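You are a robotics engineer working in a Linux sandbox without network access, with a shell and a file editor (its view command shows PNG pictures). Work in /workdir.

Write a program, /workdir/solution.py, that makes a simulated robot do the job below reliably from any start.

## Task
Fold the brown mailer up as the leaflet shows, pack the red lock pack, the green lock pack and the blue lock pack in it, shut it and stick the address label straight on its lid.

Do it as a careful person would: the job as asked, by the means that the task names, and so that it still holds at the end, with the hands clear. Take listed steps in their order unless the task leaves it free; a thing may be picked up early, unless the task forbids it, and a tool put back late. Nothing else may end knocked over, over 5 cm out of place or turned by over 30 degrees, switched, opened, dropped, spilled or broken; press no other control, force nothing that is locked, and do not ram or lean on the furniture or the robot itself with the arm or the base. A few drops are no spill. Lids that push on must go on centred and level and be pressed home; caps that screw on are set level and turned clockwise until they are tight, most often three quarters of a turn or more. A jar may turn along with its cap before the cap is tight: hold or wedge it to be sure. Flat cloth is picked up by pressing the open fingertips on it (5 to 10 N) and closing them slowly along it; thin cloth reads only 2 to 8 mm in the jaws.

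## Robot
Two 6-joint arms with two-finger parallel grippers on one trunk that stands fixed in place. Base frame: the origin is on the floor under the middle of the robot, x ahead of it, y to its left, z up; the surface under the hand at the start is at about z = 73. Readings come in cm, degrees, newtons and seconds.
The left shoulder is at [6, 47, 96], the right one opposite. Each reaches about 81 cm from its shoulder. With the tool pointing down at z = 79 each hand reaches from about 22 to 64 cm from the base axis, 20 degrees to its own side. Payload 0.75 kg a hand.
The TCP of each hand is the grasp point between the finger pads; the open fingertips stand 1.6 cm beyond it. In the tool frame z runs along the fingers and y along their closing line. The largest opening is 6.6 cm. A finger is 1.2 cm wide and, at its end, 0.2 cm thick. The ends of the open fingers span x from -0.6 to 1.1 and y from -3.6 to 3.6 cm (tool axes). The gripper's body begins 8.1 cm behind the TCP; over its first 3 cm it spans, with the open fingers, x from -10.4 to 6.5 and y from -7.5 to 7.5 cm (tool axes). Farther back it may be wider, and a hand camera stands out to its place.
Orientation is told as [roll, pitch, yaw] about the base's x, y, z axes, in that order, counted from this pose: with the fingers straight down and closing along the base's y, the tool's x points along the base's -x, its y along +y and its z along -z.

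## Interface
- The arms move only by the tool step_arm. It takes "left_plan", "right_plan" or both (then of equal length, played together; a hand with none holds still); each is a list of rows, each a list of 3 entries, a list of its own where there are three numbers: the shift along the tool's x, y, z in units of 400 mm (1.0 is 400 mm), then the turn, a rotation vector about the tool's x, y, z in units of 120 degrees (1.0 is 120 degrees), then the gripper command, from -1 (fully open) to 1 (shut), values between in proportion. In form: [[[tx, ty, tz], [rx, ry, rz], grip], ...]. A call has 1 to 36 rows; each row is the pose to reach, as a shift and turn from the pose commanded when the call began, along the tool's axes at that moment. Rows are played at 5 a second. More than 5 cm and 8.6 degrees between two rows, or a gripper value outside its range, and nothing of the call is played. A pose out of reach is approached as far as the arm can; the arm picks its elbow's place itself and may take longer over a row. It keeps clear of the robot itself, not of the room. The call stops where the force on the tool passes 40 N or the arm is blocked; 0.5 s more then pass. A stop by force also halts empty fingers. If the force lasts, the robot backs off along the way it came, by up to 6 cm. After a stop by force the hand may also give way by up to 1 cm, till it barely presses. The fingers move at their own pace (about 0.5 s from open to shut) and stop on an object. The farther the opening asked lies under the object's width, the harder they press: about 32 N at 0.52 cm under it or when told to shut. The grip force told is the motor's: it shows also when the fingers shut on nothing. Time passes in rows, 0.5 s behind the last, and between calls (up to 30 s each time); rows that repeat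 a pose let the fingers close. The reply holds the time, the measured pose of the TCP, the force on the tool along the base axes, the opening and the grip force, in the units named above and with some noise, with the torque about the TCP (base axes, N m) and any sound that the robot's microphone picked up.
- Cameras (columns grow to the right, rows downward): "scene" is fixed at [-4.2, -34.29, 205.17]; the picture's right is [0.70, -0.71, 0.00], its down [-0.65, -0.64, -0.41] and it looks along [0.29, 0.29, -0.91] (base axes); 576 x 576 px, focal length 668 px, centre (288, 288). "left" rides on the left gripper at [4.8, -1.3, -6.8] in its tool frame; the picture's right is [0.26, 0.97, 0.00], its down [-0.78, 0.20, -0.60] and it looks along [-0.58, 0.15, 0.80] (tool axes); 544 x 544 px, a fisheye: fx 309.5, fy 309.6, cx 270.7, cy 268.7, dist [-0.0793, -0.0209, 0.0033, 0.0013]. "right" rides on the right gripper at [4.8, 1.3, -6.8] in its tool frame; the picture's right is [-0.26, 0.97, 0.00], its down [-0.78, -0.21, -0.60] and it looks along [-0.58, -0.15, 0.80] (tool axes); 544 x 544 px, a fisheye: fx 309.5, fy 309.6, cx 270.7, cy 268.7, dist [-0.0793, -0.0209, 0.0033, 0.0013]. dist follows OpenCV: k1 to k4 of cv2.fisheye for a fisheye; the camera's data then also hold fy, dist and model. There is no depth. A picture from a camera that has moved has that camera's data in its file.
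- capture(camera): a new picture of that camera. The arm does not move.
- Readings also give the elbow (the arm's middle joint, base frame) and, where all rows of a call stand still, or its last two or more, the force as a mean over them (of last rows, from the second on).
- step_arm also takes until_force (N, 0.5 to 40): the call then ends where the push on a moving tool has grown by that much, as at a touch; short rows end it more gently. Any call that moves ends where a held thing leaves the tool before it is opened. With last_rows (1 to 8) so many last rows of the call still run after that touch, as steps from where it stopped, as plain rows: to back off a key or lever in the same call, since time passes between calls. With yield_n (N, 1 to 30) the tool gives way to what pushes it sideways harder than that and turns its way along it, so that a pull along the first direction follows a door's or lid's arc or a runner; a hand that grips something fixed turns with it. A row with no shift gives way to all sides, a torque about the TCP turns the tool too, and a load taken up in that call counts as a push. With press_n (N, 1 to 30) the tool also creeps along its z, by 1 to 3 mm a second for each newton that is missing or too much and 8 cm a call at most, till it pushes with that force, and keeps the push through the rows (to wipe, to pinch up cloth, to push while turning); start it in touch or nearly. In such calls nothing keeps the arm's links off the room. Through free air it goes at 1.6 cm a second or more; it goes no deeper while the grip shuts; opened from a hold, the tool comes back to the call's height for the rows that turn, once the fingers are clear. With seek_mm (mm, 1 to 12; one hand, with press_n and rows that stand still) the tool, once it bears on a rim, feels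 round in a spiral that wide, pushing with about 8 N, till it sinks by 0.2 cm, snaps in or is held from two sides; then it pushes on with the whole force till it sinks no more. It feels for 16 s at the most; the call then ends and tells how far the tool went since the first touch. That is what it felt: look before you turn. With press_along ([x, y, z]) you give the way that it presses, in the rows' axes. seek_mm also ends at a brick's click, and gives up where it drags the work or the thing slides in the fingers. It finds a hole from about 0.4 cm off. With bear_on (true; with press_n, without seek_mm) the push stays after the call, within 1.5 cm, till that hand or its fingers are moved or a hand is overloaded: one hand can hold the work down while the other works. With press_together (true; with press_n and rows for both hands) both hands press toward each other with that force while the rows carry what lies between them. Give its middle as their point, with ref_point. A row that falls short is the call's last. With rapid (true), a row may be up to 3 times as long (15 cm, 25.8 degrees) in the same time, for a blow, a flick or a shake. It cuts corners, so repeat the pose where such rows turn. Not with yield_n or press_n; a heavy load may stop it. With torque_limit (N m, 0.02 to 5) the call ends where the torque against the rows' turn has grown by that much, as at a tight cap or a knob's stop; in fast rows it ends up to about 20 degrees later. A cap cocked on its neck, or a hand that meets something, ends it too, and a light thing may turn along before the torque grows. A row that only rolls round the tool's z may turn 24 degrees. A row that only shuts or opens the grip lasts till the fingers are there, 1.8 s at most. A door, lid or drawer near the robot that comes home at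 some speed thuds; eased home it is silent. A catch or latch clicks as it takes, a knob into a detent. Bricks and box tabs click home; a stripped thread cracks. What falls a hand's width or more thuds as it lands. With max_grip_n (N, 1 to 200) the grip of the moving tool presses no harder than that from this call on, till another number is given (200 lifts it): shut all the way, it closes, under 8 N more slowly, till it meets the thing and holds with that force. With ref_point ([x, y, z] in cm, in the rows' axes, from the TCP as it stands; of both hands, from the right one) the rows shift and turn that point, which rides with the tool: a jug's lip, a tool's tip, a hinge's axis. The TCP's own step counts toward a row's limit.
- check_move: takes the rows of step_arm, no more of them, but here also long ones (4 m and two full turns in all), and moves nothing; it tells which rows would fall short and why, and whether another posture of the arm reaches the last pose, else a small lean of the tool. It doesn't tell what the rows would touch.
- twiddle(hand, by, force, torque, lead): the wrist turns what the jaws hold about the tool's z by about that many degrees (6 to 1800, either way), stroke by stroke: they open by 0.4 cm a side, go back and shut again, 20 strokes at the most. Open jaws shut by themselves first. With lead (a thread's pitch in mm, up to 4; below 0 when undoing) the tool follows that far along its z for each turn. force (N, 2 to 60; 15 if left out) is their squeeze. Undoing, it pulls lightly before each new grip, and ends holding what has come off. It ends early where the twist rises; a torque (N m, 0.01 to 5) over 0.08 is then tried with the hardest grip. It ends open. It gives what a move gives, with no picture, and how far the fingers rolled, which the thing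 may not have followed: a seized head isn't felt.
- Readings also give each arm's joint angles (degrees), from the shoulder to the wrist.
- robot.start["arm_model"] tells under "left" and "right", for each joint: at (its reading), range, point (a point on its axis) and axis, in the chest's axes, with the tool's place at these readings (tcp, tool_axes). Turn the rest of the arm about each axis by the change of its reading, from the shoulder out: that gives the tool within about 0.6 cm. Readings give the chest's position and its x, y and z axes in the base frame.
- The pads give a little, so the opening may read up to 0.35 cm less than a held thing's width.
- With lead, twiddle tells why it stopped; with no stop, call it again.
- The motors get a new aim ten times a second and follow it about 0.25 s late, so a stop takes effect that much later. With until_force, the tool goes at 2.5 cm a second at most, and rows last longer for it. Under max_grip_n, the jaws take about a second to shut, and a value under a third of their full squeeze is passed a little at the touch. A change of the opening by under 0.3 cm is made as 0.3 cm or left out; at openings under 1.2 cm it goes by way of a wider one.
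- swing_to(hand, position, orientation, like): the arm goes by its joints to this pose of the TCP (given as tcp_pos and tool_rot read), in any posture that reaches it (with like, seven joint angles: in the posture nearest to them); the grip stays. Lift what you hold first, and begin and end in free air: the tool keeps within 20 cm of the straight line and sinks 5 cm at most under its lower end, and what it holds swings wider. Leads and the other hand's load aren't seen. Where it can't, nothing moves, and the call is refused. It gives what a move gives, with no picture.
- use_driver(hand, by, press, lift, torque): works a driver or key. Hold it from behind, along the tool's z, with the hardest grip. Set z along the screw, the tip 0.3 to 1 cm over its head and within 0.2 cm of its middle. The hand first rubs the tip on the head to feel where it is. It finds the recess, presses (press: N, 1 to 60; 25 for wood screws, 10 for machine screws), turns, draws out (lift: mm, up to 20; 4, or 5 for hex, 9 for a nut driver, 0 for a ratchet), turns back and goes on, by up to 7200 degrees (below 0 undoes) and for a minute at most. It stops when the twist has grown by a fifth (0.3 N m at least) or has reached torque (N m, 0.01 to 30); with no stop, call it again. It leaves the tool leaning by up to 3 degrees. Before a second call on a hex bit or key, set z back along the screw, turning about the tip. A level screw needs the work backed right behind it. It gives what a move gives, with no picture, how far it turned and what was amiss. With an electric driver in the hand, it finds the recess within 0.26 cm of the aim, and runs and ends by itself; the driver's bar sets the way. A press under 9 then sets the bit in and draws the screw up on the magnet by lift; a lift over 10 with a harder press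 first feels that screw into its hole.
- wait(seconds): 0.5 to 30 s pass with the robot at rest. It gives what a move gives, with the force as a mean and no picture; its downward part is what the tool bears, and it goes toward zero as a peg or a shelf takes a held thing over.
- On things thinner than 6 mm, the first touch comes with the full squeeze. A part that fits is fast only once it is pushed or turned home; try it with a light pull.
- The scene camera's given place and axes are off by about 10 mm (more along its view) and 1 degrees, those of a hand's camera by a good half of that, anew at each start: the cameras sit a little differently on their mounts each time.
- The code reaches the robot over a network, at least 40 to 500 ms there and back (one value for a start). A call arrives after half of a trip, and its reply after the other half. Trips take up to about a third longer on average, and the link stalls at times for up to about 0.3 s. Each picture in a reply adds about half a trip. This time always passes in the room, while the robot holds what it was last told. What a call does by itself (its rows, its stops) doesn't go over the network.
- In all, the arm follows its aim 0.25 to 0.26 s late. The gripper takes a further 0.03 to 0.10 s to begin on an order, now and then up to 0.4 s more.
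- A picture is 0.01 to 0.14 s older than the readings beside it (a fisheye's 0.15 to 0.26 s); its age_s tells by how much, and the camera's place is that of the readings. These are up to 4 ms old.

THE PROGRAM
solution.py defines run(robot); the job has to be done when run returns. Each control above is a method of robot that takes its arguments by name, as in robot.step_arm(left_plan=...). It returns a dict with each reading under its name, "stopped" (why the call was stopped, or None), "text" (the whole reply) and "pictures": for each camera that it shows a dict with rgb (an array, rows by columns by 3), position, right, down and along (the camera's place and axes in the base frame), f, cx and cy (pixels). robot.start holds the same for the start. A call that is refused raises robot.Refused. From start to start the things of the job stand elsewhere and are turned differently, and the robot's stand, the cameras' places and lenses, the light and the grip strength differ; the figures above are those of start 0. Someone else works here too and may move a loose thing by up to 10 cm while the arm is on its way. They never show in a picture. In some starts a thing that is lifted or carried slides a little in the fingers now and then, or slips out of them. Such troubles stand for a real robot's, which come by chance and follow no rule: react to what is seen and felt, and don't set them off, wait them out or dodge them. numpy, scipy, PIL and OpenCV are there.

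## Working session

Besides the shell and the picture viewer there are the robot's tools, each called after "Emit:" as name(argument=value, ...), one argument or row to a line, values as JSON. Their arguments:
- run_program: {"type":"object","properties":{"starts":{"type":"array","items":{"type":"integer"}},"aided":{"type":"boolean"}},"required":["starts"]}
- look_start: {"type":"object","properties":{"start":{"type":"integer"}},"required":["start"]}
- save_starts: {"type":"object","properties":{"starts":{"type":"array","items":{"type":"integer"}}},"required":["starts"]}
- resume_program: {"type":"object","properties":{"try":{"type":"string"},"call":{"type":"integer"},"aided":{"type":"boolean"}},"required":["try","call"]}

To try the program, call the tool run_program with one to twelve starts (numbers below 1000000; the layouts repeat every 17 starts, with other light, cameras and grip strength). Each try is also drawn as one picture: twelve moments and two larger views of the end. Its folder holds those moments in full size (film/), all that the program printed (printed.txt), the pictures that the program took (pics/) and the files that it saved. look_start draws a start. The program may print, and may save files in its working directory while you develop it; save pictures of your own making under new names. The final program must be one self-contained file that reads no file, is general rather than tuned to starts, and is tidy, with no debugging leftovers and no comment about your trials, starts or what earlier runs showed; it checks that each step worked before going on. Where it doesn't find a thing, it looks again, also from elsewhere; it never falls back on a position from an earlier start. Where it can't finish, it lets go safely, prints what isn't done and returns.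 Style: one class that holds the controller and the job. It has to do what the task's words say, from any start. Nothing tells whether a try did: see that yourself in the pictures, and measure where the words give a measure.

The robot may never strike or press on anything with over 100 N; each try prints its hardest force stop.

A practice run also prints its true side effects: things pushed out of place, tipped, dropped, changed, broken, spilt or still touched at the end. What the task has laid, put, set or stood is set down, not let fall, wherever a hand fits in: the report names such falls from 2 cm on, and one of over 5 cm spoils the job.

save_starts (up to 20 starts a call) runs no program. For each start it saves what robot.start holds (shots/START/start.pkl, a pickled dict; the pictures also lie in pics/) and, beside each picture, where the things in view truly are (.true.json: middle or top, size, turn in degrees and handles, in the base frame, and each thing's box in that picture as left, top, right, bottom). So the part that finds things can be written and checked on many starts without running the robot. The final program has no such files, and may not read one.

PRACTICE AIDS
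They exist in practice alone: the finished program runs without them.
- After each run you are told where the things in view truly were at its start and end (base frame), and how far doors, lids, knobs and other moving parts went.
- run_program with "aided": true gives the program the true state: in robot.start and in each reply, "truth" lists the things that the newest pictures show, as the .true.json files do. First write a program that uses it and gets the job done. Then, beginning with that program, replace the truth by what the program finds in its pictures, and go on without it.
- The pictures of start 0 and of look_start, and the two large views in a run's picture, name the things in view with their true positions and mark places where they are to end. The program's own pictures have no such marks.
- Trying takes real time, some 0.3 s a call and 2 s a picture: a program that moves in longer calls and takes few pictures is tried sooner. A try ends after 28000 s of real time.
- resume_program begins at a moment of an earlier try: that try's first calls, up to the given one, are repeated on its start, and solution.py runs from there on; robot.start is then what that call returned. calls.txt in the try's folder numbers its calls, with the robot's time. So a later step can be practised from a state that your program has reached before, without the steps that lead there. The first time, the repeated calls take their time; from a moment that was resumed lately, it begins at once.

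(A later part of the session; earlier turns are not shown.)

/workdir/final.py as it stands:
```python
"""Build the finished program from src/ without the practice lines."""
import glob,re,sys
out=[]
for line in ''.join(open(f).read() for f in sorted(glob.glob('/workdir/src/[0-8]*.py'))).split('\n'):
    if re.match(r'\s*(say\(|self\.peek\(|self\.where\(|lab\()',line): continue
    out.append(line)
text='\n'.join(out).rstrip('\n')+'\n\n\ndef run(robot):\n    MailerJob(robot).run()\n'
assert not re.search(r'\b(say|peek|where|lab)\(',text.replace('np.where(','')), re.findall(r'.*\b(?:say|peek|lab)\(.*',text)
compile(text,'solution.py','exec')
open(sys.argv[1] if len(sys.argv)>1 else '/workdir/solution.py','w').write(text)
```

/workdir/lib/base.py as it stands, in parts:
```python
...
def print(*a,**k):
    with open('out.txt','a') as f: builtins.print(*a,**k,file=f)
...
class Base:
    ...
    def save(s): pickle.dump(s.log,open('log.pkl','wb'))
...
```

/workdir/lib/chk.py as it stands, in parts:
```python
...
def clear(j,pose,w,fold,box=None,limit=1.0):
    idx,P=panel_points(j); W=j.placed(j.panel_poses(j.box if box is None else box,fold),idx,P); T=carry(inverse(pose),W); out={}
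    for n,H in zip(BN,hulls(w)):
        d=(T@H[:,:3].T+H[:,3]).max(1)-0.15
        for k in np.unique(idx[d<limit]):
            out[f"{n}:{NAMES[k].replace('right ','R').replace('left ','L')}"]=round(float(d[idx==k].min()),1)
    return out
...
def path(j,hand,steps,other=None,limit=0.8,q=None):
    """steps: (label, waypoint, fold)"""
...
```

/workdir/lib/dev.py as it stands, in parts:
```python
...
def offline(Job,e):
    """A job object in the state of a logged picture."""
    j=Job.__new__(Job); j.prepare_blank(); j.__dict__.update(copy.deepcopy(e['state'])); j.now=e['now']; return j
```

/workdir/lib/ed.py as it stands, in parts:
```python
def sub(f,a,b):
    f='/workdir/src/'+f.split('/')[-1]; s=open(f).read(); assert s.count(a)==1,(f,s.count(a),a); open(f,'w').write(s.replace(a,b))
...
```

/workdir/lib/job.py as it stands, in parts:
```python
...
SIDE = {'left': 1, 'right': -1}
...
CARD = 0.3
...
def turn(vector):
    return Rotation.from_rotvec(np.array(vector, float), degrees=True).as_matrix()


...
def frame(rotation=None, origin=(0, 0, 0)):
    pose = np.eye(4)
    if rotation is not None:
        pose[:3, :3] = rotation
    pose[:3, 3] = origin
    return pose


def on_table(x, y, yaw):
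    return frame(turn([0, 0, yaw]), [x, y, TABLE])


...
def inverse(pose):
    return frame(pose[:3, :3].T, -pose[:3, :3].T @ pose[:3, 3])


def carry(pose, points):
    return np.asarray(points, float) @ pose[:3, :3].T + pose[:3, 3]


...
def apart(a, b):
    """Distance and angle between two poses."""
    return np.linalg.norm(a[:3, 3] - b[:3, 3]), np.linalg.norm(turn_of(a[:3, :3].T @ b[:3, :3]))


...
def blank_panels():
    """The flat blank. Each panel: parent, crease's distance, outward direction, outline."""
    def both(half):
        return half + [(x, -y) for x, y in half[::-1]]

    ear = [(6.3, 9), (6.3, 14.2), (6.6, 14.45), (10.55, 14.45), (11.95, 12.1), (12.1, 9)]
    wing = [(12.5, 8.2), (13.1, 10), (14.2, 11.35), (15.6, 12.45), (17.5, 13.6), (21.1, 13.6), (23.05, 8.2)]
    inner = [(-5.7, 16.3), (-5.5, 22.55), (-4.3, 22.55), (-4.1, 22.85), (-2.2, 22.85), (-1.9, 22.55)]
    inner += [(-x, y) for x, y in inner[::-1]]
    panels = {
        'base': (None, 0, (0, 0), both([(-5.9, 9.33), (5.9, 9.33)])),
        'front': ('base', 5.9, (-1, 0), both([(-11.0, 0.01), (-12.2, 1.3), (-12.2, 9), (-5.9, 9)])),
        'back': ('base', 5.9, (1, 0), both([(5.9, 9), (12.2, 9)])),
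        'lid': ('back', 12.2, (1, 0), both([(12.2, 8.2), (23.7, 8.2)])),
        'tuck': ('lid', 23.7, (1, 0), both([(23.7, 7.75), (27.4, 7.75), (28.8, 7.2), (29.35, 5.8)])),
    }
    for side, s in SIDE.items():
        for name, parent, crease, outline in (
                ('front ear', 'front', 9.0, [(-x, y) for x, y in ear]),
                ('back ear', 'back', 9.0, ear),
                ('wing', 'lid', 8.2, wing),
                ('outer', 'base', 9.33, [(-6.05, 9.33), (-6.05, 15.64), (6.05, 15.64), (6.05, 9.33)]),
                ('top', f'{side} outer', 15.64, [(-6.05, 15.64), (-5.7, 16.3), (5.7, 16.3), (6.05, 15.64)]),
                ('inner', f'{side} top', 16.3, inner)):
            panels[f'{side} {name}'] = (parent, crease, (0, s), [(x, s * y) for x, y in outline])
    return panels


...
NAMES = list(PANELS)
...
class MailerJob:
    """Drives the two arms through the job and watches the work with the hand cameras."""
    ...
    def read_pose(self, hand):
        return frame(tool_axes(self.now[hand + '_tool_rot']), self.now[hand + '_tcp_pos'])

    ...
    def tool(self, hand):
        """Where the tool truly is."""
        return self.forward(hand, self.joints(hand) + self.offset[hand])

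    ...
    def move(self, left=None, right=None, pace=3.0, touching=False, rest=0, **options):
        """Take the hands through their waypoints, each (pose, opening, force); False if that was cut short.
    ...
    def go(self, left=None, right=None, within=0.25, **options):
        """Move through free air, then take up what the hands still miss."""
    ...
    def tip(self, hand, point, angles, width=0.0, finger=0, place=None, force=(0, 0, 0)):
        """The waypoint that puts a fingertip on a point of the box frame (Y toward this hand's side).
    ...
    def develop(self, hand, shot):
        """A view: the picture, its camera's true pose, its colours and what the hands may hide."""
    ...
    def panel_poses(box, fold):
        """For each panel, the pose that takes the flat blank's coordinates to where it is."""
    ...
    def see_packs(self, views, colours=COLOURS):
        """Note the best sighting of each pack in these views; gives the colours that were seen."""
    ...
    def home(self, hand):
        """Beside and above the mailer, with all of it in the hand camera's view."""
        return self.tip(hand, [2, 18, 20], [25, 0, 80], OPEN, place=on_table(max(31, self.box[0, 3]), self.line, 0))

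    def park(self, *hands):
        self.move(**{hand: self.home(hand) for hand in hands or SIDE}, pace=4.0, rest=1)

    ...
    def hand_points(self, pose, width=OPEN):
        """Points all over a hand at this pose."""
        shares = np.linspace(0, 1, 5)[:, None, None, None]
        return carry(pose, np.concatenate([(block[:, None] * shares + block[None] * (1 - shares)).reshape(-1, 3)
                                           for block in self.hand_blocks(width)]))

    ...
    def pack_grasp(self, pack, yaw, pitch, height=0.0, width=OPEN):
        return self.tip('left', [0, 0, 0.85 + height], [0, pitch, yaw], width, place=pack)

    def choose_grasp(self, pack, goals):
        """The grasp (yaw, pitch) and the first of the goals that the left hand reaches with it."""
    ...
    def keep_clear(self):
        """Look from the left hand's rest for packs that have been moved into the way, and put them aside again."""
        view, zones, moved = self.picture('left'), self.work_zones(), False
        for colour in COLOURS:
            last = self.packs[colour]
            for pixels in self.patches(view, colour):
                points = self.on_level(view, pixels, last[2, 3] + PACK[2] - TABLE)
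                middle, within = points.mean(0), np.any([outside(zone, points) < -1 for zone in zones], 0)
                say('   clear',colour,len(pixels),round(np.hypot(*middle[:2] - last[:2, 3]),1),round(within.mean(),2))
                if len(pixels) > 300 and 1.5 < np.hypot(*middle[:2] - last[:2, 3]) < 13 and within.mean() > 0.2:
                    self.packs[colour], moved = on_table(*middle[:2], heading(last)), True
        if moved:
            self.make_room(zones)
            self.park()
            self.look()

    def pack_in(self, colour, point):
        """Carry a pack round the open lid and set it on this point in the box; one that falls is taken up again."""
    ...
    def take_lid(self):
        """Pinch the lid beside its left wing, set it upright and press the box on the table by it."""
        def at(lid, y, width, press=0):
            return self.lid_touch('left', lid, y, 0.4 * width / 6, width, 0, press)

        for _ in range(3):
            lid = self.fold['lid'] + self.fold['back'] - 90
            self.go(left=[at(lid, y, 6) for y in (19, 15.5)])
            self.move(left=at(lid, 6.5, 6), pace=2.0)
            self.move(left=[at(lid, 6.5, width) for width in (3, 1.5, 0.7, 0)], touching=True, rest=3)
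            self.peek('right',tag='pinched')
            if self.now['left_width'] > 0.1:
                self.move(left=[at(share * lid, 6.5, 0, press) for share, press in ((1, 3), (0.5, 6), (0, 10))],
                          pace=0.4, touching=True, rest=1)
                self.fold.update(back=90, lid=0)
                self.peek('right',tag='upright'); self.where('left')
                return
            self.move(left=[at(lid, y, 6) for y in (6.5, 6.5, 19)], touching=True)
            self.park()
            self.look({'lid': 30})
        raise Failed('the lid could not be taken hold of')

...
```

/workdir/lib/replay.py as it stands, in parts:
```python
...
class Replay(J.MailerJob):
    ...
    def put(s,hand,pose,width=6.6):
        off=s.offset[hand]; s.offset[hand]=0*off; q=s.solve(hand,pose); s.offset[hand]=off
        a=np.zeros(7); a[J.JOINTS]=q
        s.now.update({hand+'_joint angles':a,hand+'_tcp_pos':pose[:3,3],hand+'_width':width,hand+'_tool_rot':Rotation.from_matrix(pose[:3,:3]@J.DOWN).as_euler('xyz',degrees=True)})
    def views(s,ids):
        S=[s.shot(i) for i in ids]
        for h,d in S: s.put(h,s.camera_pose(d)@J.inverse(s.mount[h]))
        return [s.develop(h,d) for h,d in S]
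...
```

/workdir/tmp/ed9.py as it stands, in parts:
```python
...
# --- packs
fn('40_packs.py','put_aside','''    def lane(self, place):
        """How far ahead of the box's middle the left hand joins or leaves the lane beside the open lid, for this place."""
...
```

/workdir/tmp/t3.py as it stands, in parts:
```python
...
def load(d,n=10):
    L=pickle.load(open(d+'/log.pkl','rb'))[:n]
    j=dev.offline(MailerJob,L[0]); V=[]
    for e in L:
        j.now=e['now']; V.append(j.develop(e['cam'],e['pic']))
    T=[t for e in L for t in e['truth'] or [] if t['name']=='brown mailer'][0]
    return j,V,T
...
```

```bash
cd /workdir && cat tmp/r7.py; grep -n "def offline" -A28 lib/dev.py; ls runs/105_start118/pics | grep png | head -40 | tr '\n' ' '; ls tmp/*.py | tr '\n' ' '
```

```text
import sys,glob,pickle,builtins,numpy as np; sys.path.insert(0,'/workdir/lib')
out=[]
builtins.say=lambda *a: out.append(' '.join(str(x) for x in a).replace('np.','').replace('   ',''))
import job as J, dev
for d in sorted(glob.glob('runs/099_*')+glob.glob('runs/100_*')+glob.glob('runs/098_start49')):
    try: L=pickle.load(open(d+'/log.pkl','rb'))
    except Exception: continue
    idx=[i for i in range(len(L)-1) if L[i]['tag']=='crease_lid' and L[i]['cam']=='left' and L[i+1]['cam']=='right' and L[i+1]['tag']=='crease_lid']
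    for i in idx[:3] if '098' not in d else idx:
        j=dev.offline(J.MailerJob,L[i]); V=[j.develop(e['cam'],e['pic']) for e in L[i:i+2]]
        pre=j.fold['lid']; j.park=lambda *a:None; j.free_views=lambda:V; out.clear()
        T={dev.short(t['name']):t.get('now') for e in L[i:i+2] for t in e['truth'] or []}
        try: j.see_lid({'lid':55} if pre>85 else {'lid':45,'tuck':25})
        except J.Failed as e: out.append(str(e))
        print(d[5:],i,'pre',round(pre),'->',round(j.fold['lid']),'true',T.get('lid'),'|',' ; '.join(out))
97:def offline(Job,e):
98-    """A job object in the state of a logged picture."""
99-    j=Job.__new__(Job); j.prepare_blank(); j.__dict__.update(copy.deepcopy(e['state'])); j.now=e['now']; return j
000_left.png 000_right.png 000_scene.png 002_left.png 003_right.png 005_left.png 006_right.png 009_left.png 010_right.png 012_left.png 013_right.png 016_left.png 017_right.png 020_left.png 022_right.png 025_left.png 043_left.png 061_left.png 078_left.png 079_right.png 087_left.png 088_right.png 090_left.png 091_right.png 106_left.png 107_right.png 123_left.png 124_right.png 131_left.png 132_right.png 147_left.png 148_right.png 162_left.png 163_right.png 177_left.png 178_right.png tmp/c1.py tmp/cal1.py tmp/col.py tmp/d1.py tmp/d2.py tmp/d3.py tmp/e1.py tmp/e10.py tmp/e11.py tmp/e12.py tmp/e13.py tmp/e14.py tmp/e15.py tmp/e16.py tmp/e17.py tmp/e18.py tmp/e19.py tmp/e2.py tmp/e20.py tmp/e3.py tmp/e30.py tmp/e31.py tmp/e4.py tmp/e5.py tmp/e6.py tmp/e7.py tmp/e8.py tmp/e9.py tmp/ed1.py tmp/ed2.py tmp/ed3.py tmp/ed4.py tmp/ed5.py tmp/ed6.py tmp/ed7.py tmp/ed8.py tmp/ed9.py tmp/final.py tmp/fr.py tmp/gr.py tmp/id.py tmp/k.py tmp/l1.py tmp/lay.py tmp/leafs.py tmp/mos.py tmp/ov.py tmp/p1.py tmp/p10.py tmp/p11.py tmp/p12.py tmp/p13.py tmp/p14.py tmp/p15.py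 tmp/p2.py tmp/p3.py tmp/p4.py tmp/p5.py tmp/p6.py tmp/p7.py tmp/p8.py tmp/p9.py tmp/pk.py tmp/r1.py tmp/r2.py tmp/r3.py tmp/r4.py tmp/r5.py tmp/r6.py tmp/r7.py tmp/r8.py tmp/sol_101.py tmp/sol_105.py tmp/st1.py tmp/st2.py tmp/t1.py tmp/t2.py tmp/t3.py tmp/t4.py tmp/t5.py tmp/t6.py tmp/t7.py tmp/t8.py tmp/t9.py tmp/top.py 
```

```bash
cd /workdir && cat > tmp/r9.py <<'E'
import sys,glob,pickle,builtins,numpy as np; sys.path.insert(0,'/workdir/lib')
out=[]
builtins.say=lambda *a: out.append(a)
import job as J, dev
part=int(sys.argv[1])
for d in sorted(glob.glob('runs/099_*')+glob.glob('runs/100_*'))[part::2]:
    try: L=pickle.load(open(d+'/log.pkl','rb'))
    except Exception: continue
    idx=[i for i in range(len(L)-1) if L[i]['tag'] in('raise_lid','fold_front','fold_back','open_sides','fold_left_ears') and L[i]['cam']=='left' and L[i+1]['cam']=='right' and L[i]['now']['left_width']>6.4]
    worst=(0,);trig=0;seen=0
    for i in idx:
        j=dev.offline(J.MailerJob,L[i]); v=j.develop('left',L[i]['pic']); j.picture=lambda h:v; out.clear()
        T=[]; j.make_room=lambda z:T.append(1); j.park=j.look=lambda *a:None
        j.keep_clear(); trig+=len(T)
        for o in out:
            if o[2]>300 and o[3]<13: seen+=1; worst=max(worst,(o[4],o[1],o[2],o[3],i,L[i]['tag'])) if o[4]>worst[0] else worst
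    print(d[5:],len(idx),'seen',seen,'trig',trig,worst,flush=True)
E
python3 tmp/r9.py 0 & python3 tmp/r9.py 1; wait
```

```text
099_start35 12 seen 24 trig 0 (np.float64(0.03), 'green', 1104, np.float64(2.6), 42, 'fold_front')
099_start40 12 seen 36 trig 0 (np.float64(0.05), 'red', 1159, np.float64(2.7), 41, 'fold_front')
099_start41 12 seen 36 trig 0 (np.float64(0.03), 'blue', 1144, np.float64(2.1), 44, 'fold_front')
099_start44 17 seen 50 trig 0 (0,)
099_start45 12 seen 24 trig 0 (0,)
099_start47 14 seen 42 trig 0 (0,)
099_start49 12 seen 36 trig 0 (np.float64(0.09), 'blue', 560, np.float64(4.6), 40, 'fold_front')
099_start55 13 seen 39 trig 0 (0,)
099_start59 12 seen 36 trig 0 (np.float64(0.01), 'blue', 1023, np.float64(1.4), 37, 'fold_front')
099_start65 13 seen 39 trig 0 (0,)
099_start63 13 seen 39 trig 0 (0,)
100_start68 11 seen 33 trig 0 (0,)
099_start67 12 seen 24 trig 0 (0,)
100_start70 13 seen 26 trig 0 (np.float64(0.05), 'blue', 972, np.float64(1.9), 38, 'fold_front')
100_start69 14 seen 28 trig 0 (0,)
100_start72 12 seen 36 trig 0 (np.float64(0.01), 'red', 1121, np.float64(2.6), 38, 'fold_front')
100_start71 13 seen 39 trig 0 (0,)
100_start73 12 seen 24 trig 0 (0,)
100_start74 14 seen 38 trig 0 (np.float64(0.02), 'red', 1197, np.float64(2.6), 36, 'fold_front')
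100_start75 11 seen 31 trig 2 (np.float64(0.24), 'blue', 1874, np.float64(2.6), 58, 'open_sides')
100_start76 13 seen 38 trig 0 (np.float64(0.02), 'blue', 801, np.float64(1.9), 39, 'fold_front')
100_start77 20 seen 59 trig 2 (np.float64(0.58), 'green', 1408, np.float64(5.8), 73, 'open_sides')
100_start78 20 seen 54 trig 0 (np.float64(0.01), 'green', 1088, np.float64(1.8), 46, 'fold_front')
100_start84 16 seen 47 trig 0 (0,)
```

```bash
cd /workdir && cat > tmp/r10.py <<'E'
import sys,glob,pickle,builtins,numpy as np; sys.path.insert(0,'/workdir/lib')
out=[]
builtins.say=lambda *a: out.append(a)
import job as J, dev
from PIL import Image
np.set_printoptions(precision=1,suppress=True)
ims=[]
for d in ('runs/100_start75','runs/100_start77'):
    L=pickle.load(open(d+'/log.pkl','rb'))
    idx=[i for i in range(len(L)-1) if L[i]['tag'] in('raise_lid','fold_front','fold_back','open_sides','fold_left_ears') and L[i]['cam']=='left' and L[i+1]['cam']=='right' and L[i]['now']['left_width']>6.4]
    for i in idx:
        j=dev.offline(J.MailerJob,L[i]); P={c:j.packs[c][:3,3].copy() for c in j.packs}; v=j.develop('left',L[i]['pic']); j.picture=lambda h:v; out.clear()
        T=[]; j.make_room=lambda z:T.append(1); j.park=j.look=lambda *a:None
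        j.keep_clear()
        tr={t['name'].split()[0]:t.get('centre') for t in L[i]['truth'] or [] if 'lock' in t['name']}
        print(d[5:],i,L[i]['tag'],j.box[:2,3],'TRIG' if T else '',[(o[1][0],o[2],float(o[3]),float(o[4])) for o in out if o[2]>300 and o[3]<13],tr)
        if T: ims.append(L[i]['pic']['rgb'])
    print(P,j.line)
Image.fromarray(np.hstack(ims)).resize((1600,400)).save('tmp/a.png')
E
python3 tmp/r10.py
```

```text
100_start75 32 raise_lid [37.5  1. ]  [('r', 1462, 1.0, 0.0), ('g', 375, 4.5, 0.0), ('b', 1546, 1.6, 0.0)] {'red': [55.4, 16.2, 74.0], 'green': [55.3, 23.3, 74.0], 'blue': [55.2, 23.5, 76.0]}
100_start75 34 raise_lid [37.5  1. ]  [('r', 1448, 0.9, 0.0), ('g', 376, 4.4, 0.0), ('b', 1596, 1.5, 0.0)] {'red': [55.4, 16.2, 74.0], 'green': [55.3, 23.3, 74.0], 'blue': [55.2, 23.5, 76.0]}
100_start75 36 raise_lid [37.1  1.1]  [('r', 1450, 1.0, 0.0), ('g', 360, 4.5, 0.0), ('b', 1553, 1.5, 0.0)] {'red': [55.4, 16.2, 74.0], 'green': [55.3, 23.3, 74.0], 'blue': [55.2, 23.5, 76.0]}
100_start75 40 raise_lid [38.1  1.3]  [('r', 1516, 0.9, 0.0), ('g', 374, 4.4, 0.0), ('b', 1645, 1.4, 0.0)] {'red': [55.4, 16.2, 74.0], 'green': [55.3, 23.3, 74.0], 'blue': [55.2, 23.5, 76.0]}
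100_start75 42 fold_front [31.  1.]  [('r', 1078, 1.6, 0.0), ('g', 380, 4.7, 0.04), ('b', 892, 2.6, 0.07)] {'red': [55.4, 16.2, 74.0], 'green': [55.3, 23.3, 74.0], 'blue': [55.2, 23.5, 76.0]}
100_start75 46 fold_front [30.6  0.9]  [('r', 1101, 1.6, 0.0), ('g', 389, 4.7, 0.07), ('b', 943, 2.7, 0.08)] {'red': [55.4, 16.2, 74.0], 'green': [55.3, 23.3, 74.0], 'blue': [55.2, 23.5, 76.0]}
100_start75 48 fold_back [37.5  1. ]  [('r', 1472, 1.0, 0.0), ('g', 381, 4.5, 0.0), ('b', 1593, 1.5, 0.0)] {'red': [55.4, 16.2, 74.0], 'green': [55.3, 23.3, 74.0], 'blue': [55.2, 23.5, 76.0]}
100_start75 50 fold_back [37.4  0.9]  [('r', 1467, 1.0, 0.0), ('g', 376, 4.5, 0.0), ('b', 1548, 1.6, 0.0)] {'red': [55.4, 16.2, 74.0], 'green': [55.3, 23.3, 74.0], 'blue': [55.2, 23.5, 76.0]}
100_start75 52 fold_back [37.6  0.3]  [('r', 1421, 0.9, 0.0), ('g', 349, 4.4, 0.0), ('b', 1490, 1.5, 0.0)] {'red': [55.4, 16.2, 74.0], 'green': [55.3, 23.3, 74.0], 'blue': [55.2, 23.5, 76.0]}
100_start75 58 open_sides [37.7  0.7] TRIG [('r', 1483, 1.0, 0.0), ('b', 1874, 2.6, 0.24)] {'red': [55.4, 16.2, 74.0], 'green': [56.0, 22.6, 74.0], 'blue': [53.9, 22.6, 76.0]}
100_start75 65 fold_left_ears [37.8  1.1] TRIG [('r', 1502, 1.0, 0.0), ('b', 1894, 2.6, 0.24)] {'red': [55.4, 16.2, 74.0], 'green': [56.0, 22.6, 74.0], 'blue': [53.9, 22.6, 76.0]}
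{'red': array([55.8, 16.4, 73. ]), 'green': array([55.8, 23.4, 73. ]), 'blue': array([55.8, 23.4, 75. ])} 1.0
100_start77 29 raise_lid [37.5  1. ]  [('r', 1567, 1.8, 0.0), ('g', 1256, 2.4, 0.0), ('b', 368, 4.3, 0.0)] {'red': [56.0, 18.7, 74.0], 'green': [55.8, 26.0, 76.0], 'blue': [55.8, 25.9, 74.0]}
100_start77 31 raise_lid [37.5  1. ]  [('r', 1580, 1.9, 0.0), ('g', 1320, 2.5, 0.0), ('b', 381, 4.4, 0.0)] {'red': [56.0, 18.7, 74.0], 'green': [55.8, 26.0, 76.0], 'blue': [55.8, 25.9, 74.0]}
100_start77 33 raise_lid [37.1  1.1]  [('r', 1511, 1.9, 0.0), ('g', 1254, 2.5, 0.0), ('b', 376, 4.4, 0.0)] {'red': [56.0, 18.7, 74.0], 'green': [55.8, 26.0, 76.0], 'blue': [55.8, 25.9, 74.0]}
100_start77 35 raise_lid [37.6  1.3]  [('r', 1545, 1.8, 0.0), ('g', 1274, 2.5, 0.0), ('b', 370, 4.4, 0.0)] {'red': [56.0, 18.7, 74.0], 'green': [55.8, 26.0, 76.0], 'blue': [55.8, 25.9, 74.0]}
100_start77 37 raise_lid [38.3  1.7]  [('r', 1503, 1.9, 0.0), ('g', 1281, 2.4, 0.0), ('b', 365, 4.4, 0.0)] {'red': [56.0, 18.7, 74.0], 'green': [55.8, 26.0, 76.0], 'blue': [55.8, 25.9, 74.0]}
100_start77 39 raise_lid [39.   2.2]  [('r', 1511, 1.9, 0.0), ('g', 1241, 2.5, 0.0), ('b', 366, 4.4, 0.0)] {'red': [56.0, 18.7, 74.0], 'green': [55.8, 26.0, 76.0], 'blue': [55.8, 25.9, 74.0]}
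100_start77 41 raise_lid [39.7  2.4]  [('r', 1550, 1.8, 0.0), ('g', 1264, 2.4, 0.0), ('b', 360, 4.4, 0.0)] {'red': [56.0, 18.7, 74.0], 'green': [55.8, 26.0, 76.0], 'blue': [55.8, 25.9, 74.0]}
100_start77 43 raise_lid [40.4  2.8]  [('r', 1536, 1.8, 0.0), ('g', 1269, 2.4, 0.0), ('b', 362, 4.4, 0.0)] {'red': [56.0, 18.7, 74.0], 'green': [55.8, 26.0, 76.0], 'blue': [55.8, 25.9, 74.0]}
100_start77 45 raise_lid [40.9  2.9]  [('r', 1452, 1.7, 0.0), ('g', 1270, 2.4, 0.0), ('b', 361, 4.4, 0.0)] {'red': [56.0, 18.7, 74.0], 'green': [55.8, 26.0, 76.0], 'blue': [55.8, 25.9, 74.0]}
100_start77 47 raise_lid [41.6  3.3]  [('r', 1344, 1.6, 0.0), ('g', 1294, 2.3, 0.0), ('b', 362, 4.4, 0.0)] {'red': [56.0, 18.7, 74.0], 'green': [55.8, 26.0, 76.0], 'blue': [55.8, 25.9, 74.0]}
100_start77 49 raise_lid [42.2  3.5]  [('r', 1234, 1.5, 0.0), ('g', 1280, 2.3, 0.0), ('b', 363, 4.4, 0.0)] {'red': [56.0, 18.7, 74.0], 'green': [55.8, 26.0, 76.0], 'blue': [55.8, 25.9, 74.0]}
100_start77 53 raise_lid [42.7  3.7]  [('r', 1425, 1.5, 0.0), ('g', 1364, 2.4, 0.0)] {'red': [56.0, 18.7, 74.0], 'green': [55.8, 26.0, 76.0], 'blue': [55.8, 25.9, 74.0]}
100_start77 55 fold_front [31.  1.]  [('r', 1145, 2.3, 0.0), ('g', 729, 3.2, 0.01), ('b', 336, 4.6, 0.01)] {'red': [56.0, 18.7, 74.0], 'green': [55.8, 26.0, 76.0], 'blue': [55.8, 25.9, 74.0]}
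100_start77 59 fold_front [31.5  0.9]  [('r', 1139, 2.3, 0.0), ('g', 728, 3.2, 0.01), ('b', 322, 4.7, 0.02)] {'red': [56.0, 18.7, 74.0], 'green': [55.8, 26.0, 76.0], 'blue': [55.8, 25.9, 74.0]}
100_start77 61 fold_back [37.5  1. ]  [('r', 1545, 1.8, 0.0), ('g', 1314, 2.5, 0.0), ('b', 378, 4.4, 0.0)] {'red': [56.0, 18.7, 74.0], 'green': [55.8, 26.0, 76.0], 'blue': [55.8, 25.9, 74.0]}
100_start77 63 fold_back [37.1  1.2]  [('r', 1532, 1.8, 0.0), ('g', 1225, 2.4, 0.0), ('b', 370, 4.4, 0.0)] {'red': [56.0, 18.7, 74.0], 'green': [55.8, 26.0, 76.0], 'blue': [55.8, 25.9, 74.0]}
100_start77 65 fold_back [37.1  0.5]  [('r', 1516, 1.9, 0.0), ('g', 1215, 2.5, 0.0), ('b', 371, 4.4, 0.0)] {'red': [56.0, 18.7, 74.0], 'green': [55.8, 26.0, 76.0], 'blue': [55.8, 25.9, 74.0]}
100_start77 67 fold_back [37.  -0.1]  [('r', 1475, 1.9, 0.0), ('g', 1138, 2.5, 0.0), ('b', 335, 4.4, 0.0)] {'red': [56.0, 18.7, 74.0], 'green': [55.8, 26.0, 76.0], 'blue': [55.8, 25.9, 74.0]}
100_start77 73 open_sides [37.2  0.3] TRIG [('r', 1523, 1.9, 0.0), ('g', 1408, 5.8, 0.58), ('b', 319, 3.5, 0.0)] {'red': [56.0, 18.7, 74.0], 'green': [52.5, 25.0, 75.6], 'blue': [57.0, 25.0, 74.0]}
100_start77 80 fold_left_ears [37.3  0.9] TRIG [('r', 1560, 1.9, 0.0), ('g', 1457, 5.8, 0.58), ('b', 355, 3.4, 0.0)] {'red': [56.0, 18.7, 74.0], 'green': [52.5, 25.0, 75.6], 'blue': [57.0, 25.0, 74.0]}
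{'red': array([55.8, 18.6, 73. ]), 'green': array([55.8, 25.6, 75. ]), 'blue': array([55.8, 25.6, 73. ])} 1.0
```

View /workdir/tmp/a.png

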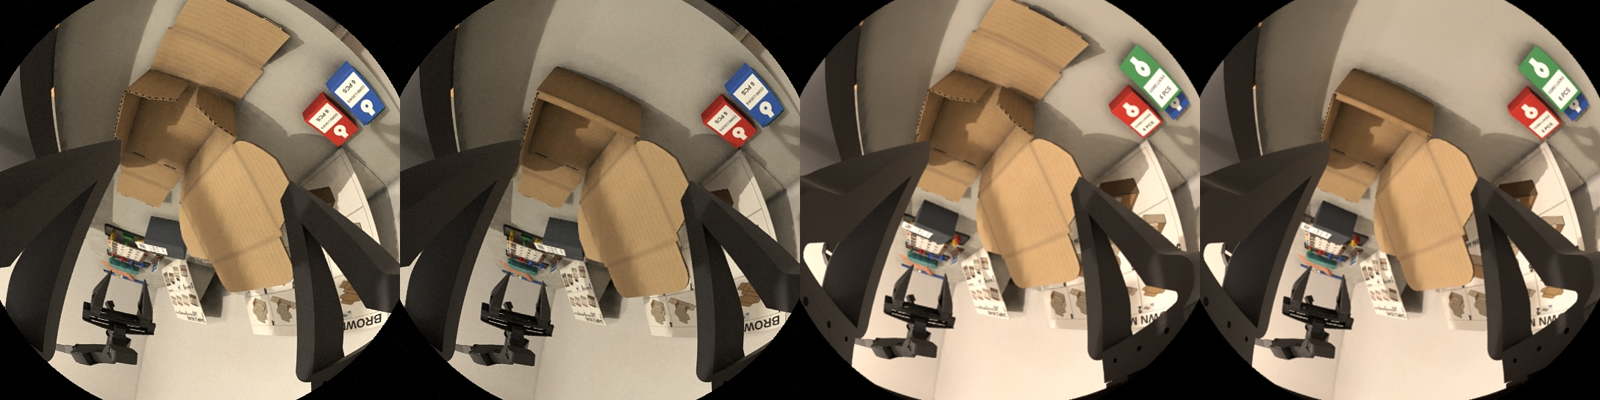

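```bash
cd /workdir && python3 - <<'E'
import sys; sys.path.insert(0,'/workdir/lib')
from ed import *
sub('40_packs.py','1.5 < np.hypot(*middle[:2] - last[:2, 3]) < 13 and within.mean() > 0.2','2.5 < np.hypot(*middle[:2] - last[:2, 3]) < 13 and within.mean() > 0.35')
E
./mk.sh; cat > tmp/r11.py <<'E'
import sys; sys.path.insert(0,'/workdir/lib')
from replay import *
from job import *
j=Replay('105_118')
for i in (25,43,61): 
    print(i,j.see_packs(j.views([i])),{c:p[:3,3] for c,p in j.packs.items()})
j.leftmost=max(p[1,3] for p in j.packs.values())
for i in (78,87,90):
    print(i,j.see_packs(j.views([i])),{c:p[:3,3] for c,p in j.packs.items()})
print(j.leftmost); j.line=min(1,j.leftmost-19.5)
j.box=on_table(27.7,j.line,0); j.fold['left wing']=15
for i in (90,106):
    v=j.views([i])[0]; j.picture=lambda h:v; j.park=j.look=lambda *a:None
    def pa(c,spots):
        print('put_aside',c,j.packs[c][:3,3],[s[:3,3] for s in spots]); g,goal=j.choose_grasp(j.packs[c],spots); print(g); j.packs[c]=goal
    j.put_aside=pa
    j.keep_clear()
E
python3 tmp/r11.py
cat > tmp/r12.py <<'E'
import sys; sys.path.insert(0,'/workdir/lib')
from replay import *
from job import *
class Bot:
    class Refused(Exception): pass
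    def __init__(s,j): s.j=j; s.cmd={h:j.read_pose(h) for h in SIDE}; s.w={h:6.6 for h in SIDE}; s.breaks=[]; s.path=[]; s.t=0
    def reply(s):
        keep=s.j.now; s.j.now=dict(keep)
        for h in SIDE: s.j.put(h,frame(None,[0,0,-0.2])@s.cmd[h],s.w[h])
        o=s.j.now; s.j.now=keep; o.update(text='',stopped=None,clock=s.t); return o
    def wait(s,seconds): s.t+=seconds; return s.reply()
    def step_arm(s,**k):
        cut=s.breaks.pop(0) if s.breaks else None
        for h in SIDE:
            rows=k.get(h+'_plan'); 
            if not rows: continue
            c0=s.cmd[h]; prev=c0
            for r in rows[:None if cut is None else int(cut*len(rows))]:
                s.cmd[h]=c0@frame(turn(np.array(r[1])*120),np.array(r[0])*40); d=apart(prev,s.cmd[h]); assert d[0]<5 and d[1]<8.6,d; prev=s.cmd[h]
                s.w[h]=max((1-r[2])*3.3,4.8 if getattr(s,'hold',0) else 0); s.path.append((h,s.cmd[h],s.w[h]))
        if cut is not None: raise s.Refused('the controller broke the call off')
        return s.reply()
j=Replay('105_112'); j.offset={h:np.zeros(6) for h in SIDE}; b=j.robot=Bot(j); j.park=lambda *h:MailerJob.park(j,*h)
j.line=-1.8; j.box=on_table(32,-1.8,0); j.leftmost=18
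for br in ([1.0],[0.5],[0.3,0.0,1.0],[0,0,0,0]):
    j.go(left=j.tip('left',[1,-2,12],[28,16,0])); b.breaks=list(br)
    try: j.park('left')
    except Failed as e: print('Failed',e)
    print(br,np.round(apart(j.tool('left'),j.home('left')[0]),2),np.round(apart(j.sent['left'],b.cmd['left']),2))
j.park()
j.fold.update({'front':90,'back':90,'lid':-27,'left wing':15,**{f'{s} {p}':a for s in J.SIDE for p,a in zip(('outer', 'top', 'inner', 'front ear', 'back ear'),(90,81,98,87,87))}})
j.packs={'red':on_table(55.8,13,0),'green':frame(None,[0,0,2])@on_table(55.8,13,0),'blue':on_table(55.8,20,180)}
def pick(c,goals):
    g,goal=j.choose_grasp(j.packs[c],goals); j.go(left=[j.pack_grasp(j.packs[c],*g,z) for z in (8,0)]); b.hold=1; j.grip('left',3.5); j.move(left=j.pack_grasp(j.packs[c],*g,3,3.5),touching=True); print('pick',c,g,goal[:3,3]); return g,goal
j.pick=pick; j.look=lambda *a:None; j.picture=lambda h:None
j.see_pack=lambda v,c,l=None:(j.packs[c],1)
g0=j.grip
def grip(h,w,**k):
    if w>5: b.hold=0
    g0(h,w,**k)
j.grip=grip
def lidgap(path):
    P=j.panel_poses(j.box,j.fold); worst=[]
    for h,p,w in path:
        if h!='left': continue
        a,c,z=carry(inverse(P[NAMES.index('lid')]),j.hand_points(p,w).reshape(-1,3)).T
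        worst.append(np.max([12-a,a-29.4,np.abs(c)-np.interp(a,[12,17.5,21,23,29],[8.2,13.6,13.6,9,8]),np.abs(z)-0.3],0).min())
    return np.round(worst,1)
b.path=[]; j.pack_in('red',[0.7,-2.5,CARD]); print(lidgap(b.path))
E
python3 tmp/r12.py
```

```text
   calibrated [-0.8  0.2  0.3  0.2  0.1  0.6  0.2 -0.1] [2.  1.2 1.2 1.  1.6 1.4 0.7 0.7 1.1 0.4] {'left': array([-1.54, -0.31, -0.1 ,  3.37,  1.91,  7.1 ]), 'right': array([ 0.92,  0.4 , -0.21, -2.67,  0.02, -0.41])} {'left': array([ 0.1 ,  0.55, -1.16]), 'right': array([ 0.04,  0.34, -0.71])}
adjust True
25 ['green'] {'green': array([51.36, 20.53, 73.  ])}
43 ['red', 'green', 'blue'] {'green': array([56.12, 25.43, 73.  ]), 'red': array([25.74, 25.24, 73.  ]), 'blue': array([37.4 , 21.47, 73.  ])}
61 ['red'] {'green': array([56.12, 25.43, 73.  ]), 'red': array([26.1 , 25.01, 73.  ]), 'blue': array([37.4 , 21.47, 73.  ])}
78 ['red', 'blue'] {'green': array([56.12, 25.43, 73.  ]), 'red': array([56.36, 25.3 , 75.  ]), 'blue': array([55.9 , 18.22, 73.  ])}
87 ['red', 'blue'] {'green': array([56.12, 25.43, 73.  ]), 'red': array([56.3 , 25.39, 75.  ]), 'blue': array([55.81, 18.26, 73.  ])}
90 ['red', 'blue'] {'green': array([56.12, 25.43, 73.  ]), 'red': array([56.37, 25.33, 75.  ]), 'blue': array([55.85, 18.24, 73.  ])}
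25.429916435664484
   clear red 862 2.0 0.0
   clear green 367 4.5 0.0
   clear blue 1222 2.2 0.0
   clear red 850 2.1 0.0
   clear green 374 4.6 0.0
   clear blue 1578 8.8 0.91
put_aside blue [47.09 19.06 73.  ] [array([55.8 , 17.93, 73.  ]), array([55.8 , 17.93, 73.  ]), array([55.8 , 17.43, 73.  ]), array([55.8 , 17.43, 73.  ]), array([55.8 , 16.93, 73.  ]), array([55.8 , 16.93, 73.  ]), array([55.8 , 16.43, 73.  ]), array([55.8 , 16.43, 73.  ])]
(180, 0)
   calibrated [-0.  -0.  -0.6 -0.2  0.7 -0.3  0.6 -0.1] [0.9 1.  0.8 1.5 0.6 1.  1.3 0.7 1.4 0.4] {'left': array([ 0.2 , -0.01,  0.23,  0.36,  0.08,  2.11]), 'right': array([-1.34,  0.19, -0.19,  1.93,  3.08,  0.32])} {'left': array([-0.18,  0.46,  0.74]), 'right': array([ 0.37, -0.06,  0.21])}
adjust True
[1.0] [29.4  74.97] [30.38 74.67]
[0.5] [26.9  76.12] [29.16 74.67]
[0.3, 0.0, 1.0] [16.03 75.3 ] [18.36 74.67]
Failed the controller broke the call off
[0, 0, 0, 0] [36.47 21.35] [21.59 74.67]
pick green (180, 0) [30.  17.5 73. ]
pick red (0, -25) [32.7 -4.3 73.3]
  in (array([ 0.7, -2.5,  0.3]), np.float64(0.0))
[ 1.   0.8  0.6 ...  0.3 -0.1 -0.1]
```

```bash
cd /workdir && sed -i 's/^j.line=-1.8;/j.sent=dict(b.cmd); j.restart(SIDE); np.set_printoptions(threshold=10000); j.line=-1.8;/' tmp/r12.py && python3 tmp/r12.py
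```

```text
[1.0] [0.31 0.28] [0.16 0.  ]
[0.5] [0.35 0.19] [0.22 0.  ]
[0.3, 0.0, 1.0] [0.54 0.22] [0.24 0.  ]
Failed the controller broke the call off
[0, 0, 0, 0] [21.71 81.15] [0.24 0.  ]
pick green (180, 0) [30.  17.5 73. ]
pick red (0, -25) [32.7 -4.3 73.3]
  in (array([ 0.7, -2.5,  0.3]), np.float64(0.0))
[10.   9.6  8.6  7.7  7.9  8.5  8.7  8.3  8.9  9.3  8.9  8.5  8.3  8.2  7.8  5.6  5.5  5.7  6.   8.1  7.4  7.2  7.1  7.   7.   6.9  6.9  6.8  6.4  5.8  5.4  4.8  4.2  3.6  3.1  2.5  2.   1.5  1.
  1.   1.   0.7  0.7  0.6  0.3  0.5  1.   1.5  2.1  2.7  3.4  4.2  3.8  3.4  0.8  3.3  0.9  0.9  0.9  0.9  3.5  4.2  3.9  3.3  2.6  1.9  1.3  0.8  0.5  0.5  0.7  0.9  1.2  1.   1.2  1.3  1.8  2.4
  3.1  3.9  4.6  5.3  5.9  6.6  6.8  6.7  6.6  6.5  6.5  6.5  6.6  6.9  7.3  7.6  8.   5.7  5.6  5.4  5.5  5.5  7.   6.8  7.   7.3  7.5  3.9  3.6  3.1  3.6  3.5  3.5  3.5  3.5  3.5  3.5  3.2  5.2
  7.2  7.7  7.8  7.9  5.6  5.5  5.8  6.   8.8  7.   4.2  2.5  2.8  2.1  2.6  2.4  2.4  2.4  2.4  2.5  2.5  2.9  5.   6.7  5.5  5.2  4.8  5.   5.3  5.6  7.   8.1  7.6  7.   5.9  5.8  5.5  5.5  5.4
  5.4  5.4  5.4  3.9  3.7  3.5  3.7  3.7  3.4  3.1  3.1  3.1  3.1  3.4  4.5  5.5  5.5  5.5  6.6  6.2  6.2  6.3  6.3  6.3  6.8  6.9  7.   8.2]
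```

```bash
cd /workdir && python3 final.py && python3 -m py_compile solution.py && cp solution.py tmp/sol_106.py && rm -rf tmp/src_106 && cp -r src tmp/src_106 && diff tmp/sol_105.py solution.py | grep '^[<>]' | cut -c1-170
```

```text
< from itertools import islice
> from contextlib import suppress
> from itertools import cycle, islice
>         They also go on, from where the hands have got to, after a call that the controller breaks off.
<             self.now = self.robot.step_arm(**plans, **options)
>             try:
>                 self.now = self.robot.step_arm(**plans, **options)
>             except self.robot.Refused as error:
>                 self.catch_up(last)
>                 if not resume:
>                     raise Failed(error) from error
>                 reached = np.argmin([sum(np.dot(apart(row[hand][0], self.sent[hand]), [2, 1]) for hand in row) for row in part])
>                 return self.play(steps[first + reached:], resume - 1, **options)
>     def catch_up(self, hands):
>         """Take new readings after a call without a reply; the commands have gone along with these hands."""
>         leads = {hand: inverse(self.read_pose(hand)) @ self.sent[hand] for hand in hands}
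>         self.now = self.robot.wait(seconds=0.5)
>         self.sent.update({hand: self.read_pose(hand) @ lead for hand, lead in leads.items()})
> 
>     def lane(self, place):
>         """How far ahead of the box's middle the left hand joins or leaves the lane beside the open lid, for this place."""
>         return np.clip((inverse(self.box) @ place)[0, 3] - 6, 0, 19)
> 
>     def beside_lid(self, x, height, goal):
>         """A place in that lane for a pack that is turned for its goal, tilted so that the hand leans away from the lid."""
>         return self.box @ frame(turn([-15, 0, 0]), [x, 22, height]) @ frame((inverse(self.box) @ goal)[:3, :3])
> 
<         """Carry a pack, well above the others, to one of these places."""
>         """Carry a pack, well above the others and round the lid if that stands up, to one of these places."""
>             if self.fold['back'] > 60:
>                 way[1:1] = [self.beside_lid(self.lane(place), height - TABLE, goal) for place in way]
>     def keep_clear(self):
>         """Look from the left hand's rest for packs that have been moved into the way, and put them aside again."""
>         view, zones, moved = self.picture('left'), self.work_zones(), False
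>         for colour in COLOURS:
>             last = self.packs[colour]
>             for pixels in self.patches(view, colour):
>                 points = self.on_level(view, pixels, last[2, 3] + PACK[2] - TABLE)
>                 middle, within = points.mean(0), np.any([outside(zone, points) < -1 for zone in zones], 0)
>                 if len(pixels) > 300 and 2.5 < np.hypot(*middle[:2] - last[:2, 3]) < 13 and within.mean() > 0.35:
>                     self.packs[colour], moved = on_table(*middle[:2], heading(last)), True
>         if moved:
>             self.make_room(zones)
>             self.park()
>             self.look()
> 
<         def beside(x, height):
<             return self.box @ frame(turn([-15, 0, 0]), [x, 22, height]) @ frame(spot[:3, :3])
< 
<         for _ in range(5):
<             box = self.box
<             past = np.clip((inverse(box) @ self.packs[colour])[0, 3] - 6, 0, 19)
>         for _ in range(7):
>             box, past = self.box, self.lane(self.packs[colour])
>                 continue
<             way = [beside(past, 7), beside(0, 7), beside(0, 8.5), over(goal, 8.5)]
>             way = [self.beside_lid(x, height, goal) for x, height in ((past, 7), (0, 7), (0, 8.5))] + [over(goal, 8.5)]
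<     def catch_edge(self, hand, place, edge, length, squeeze, pitch=0, spin=0, gap=0.6):
>     def catch_edge(self, hand, place, edge, length, squeeze, press, gap, pitch=0, spin=0):
<         def at(roll, height, press=0.0, push=0.0):
>         def at(roll, height, down=0.0, inward=0.0):
<             return self.tip(hand, point, [roll, pitch, spin], OPEN, place=place, force=[0, -push, -press])
>             return self.tip(hand, point, [roll, pitch, spin], OPEN, place=place, force=[0, -inward, -down])
<         self.move(**{hand: at(roll, CARD / 2, 16, 3)}, touching=True)
>         self.move(**{hand: at(roll, CARD / 2, press, 3)}, touching=True)
<     def open_flap(self, hand, name, least, yaw, edge, length, most, squeeze=7, **grasp):
<         """Roll a flap up by its edge till it stays open far enough for a finger; after a slip the grip is changed."""
<         slips = 0
<         for _ in range(10):
>     def open_flap(self, hand, name, least, yaw, edge, length, most, squeeze=7, gap=0.6, **grasp):
>         """Roll a flap up by its edge till it stays open far enough for a finger.
> 
>         After a slip the grip is changed. The blank creeps with each go, so it is brought back while both its sides are flat.
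>         """
>         grips = cycle(dict(squeeze=squeeze + harder, press=press, gap=gap + wider) for harder, press, wider in (
>             (0, 16, 0), (1, 16, 0), (0, 21, 0.3), (-1, 16, 0.3), (2, 22, 0), (0, 20, -0.2)))
>         grip, ahead = next(grips), self.box[0, 3]
>         for _ in range(15):
<             angle = self.roll_up(hand, self.box @ frame(turn([0, 0, yaw])), edge, length, round(most - 0.7 * max(0, self.fold[name])),
<                                  squeeze=squeeze + (0, 1, -1, 2)[slips % 4], **grasp)
<             slips += not angle
>             if self.fold['left outer'] < 25:
>                 self.bring(ahead, 2.6)
>             angle = self.roll_up(hand, self.box @ frame(turn([0, 0, yaw])), edge, length,
>                                  round(most - 0.7 * max(0, self.fold[name])), **grip, **grasp)
>             grip = grip if angle else next(grips)
>             self.keep_clear()
>             self.keep_clear()
>             self.keep_clear()
>         self.keep_clear()
>             self.keep_clear()
<             self.withdraw()
>             with suppress(Failed, self.robot.Refused):
>                 self.withdraw()
```

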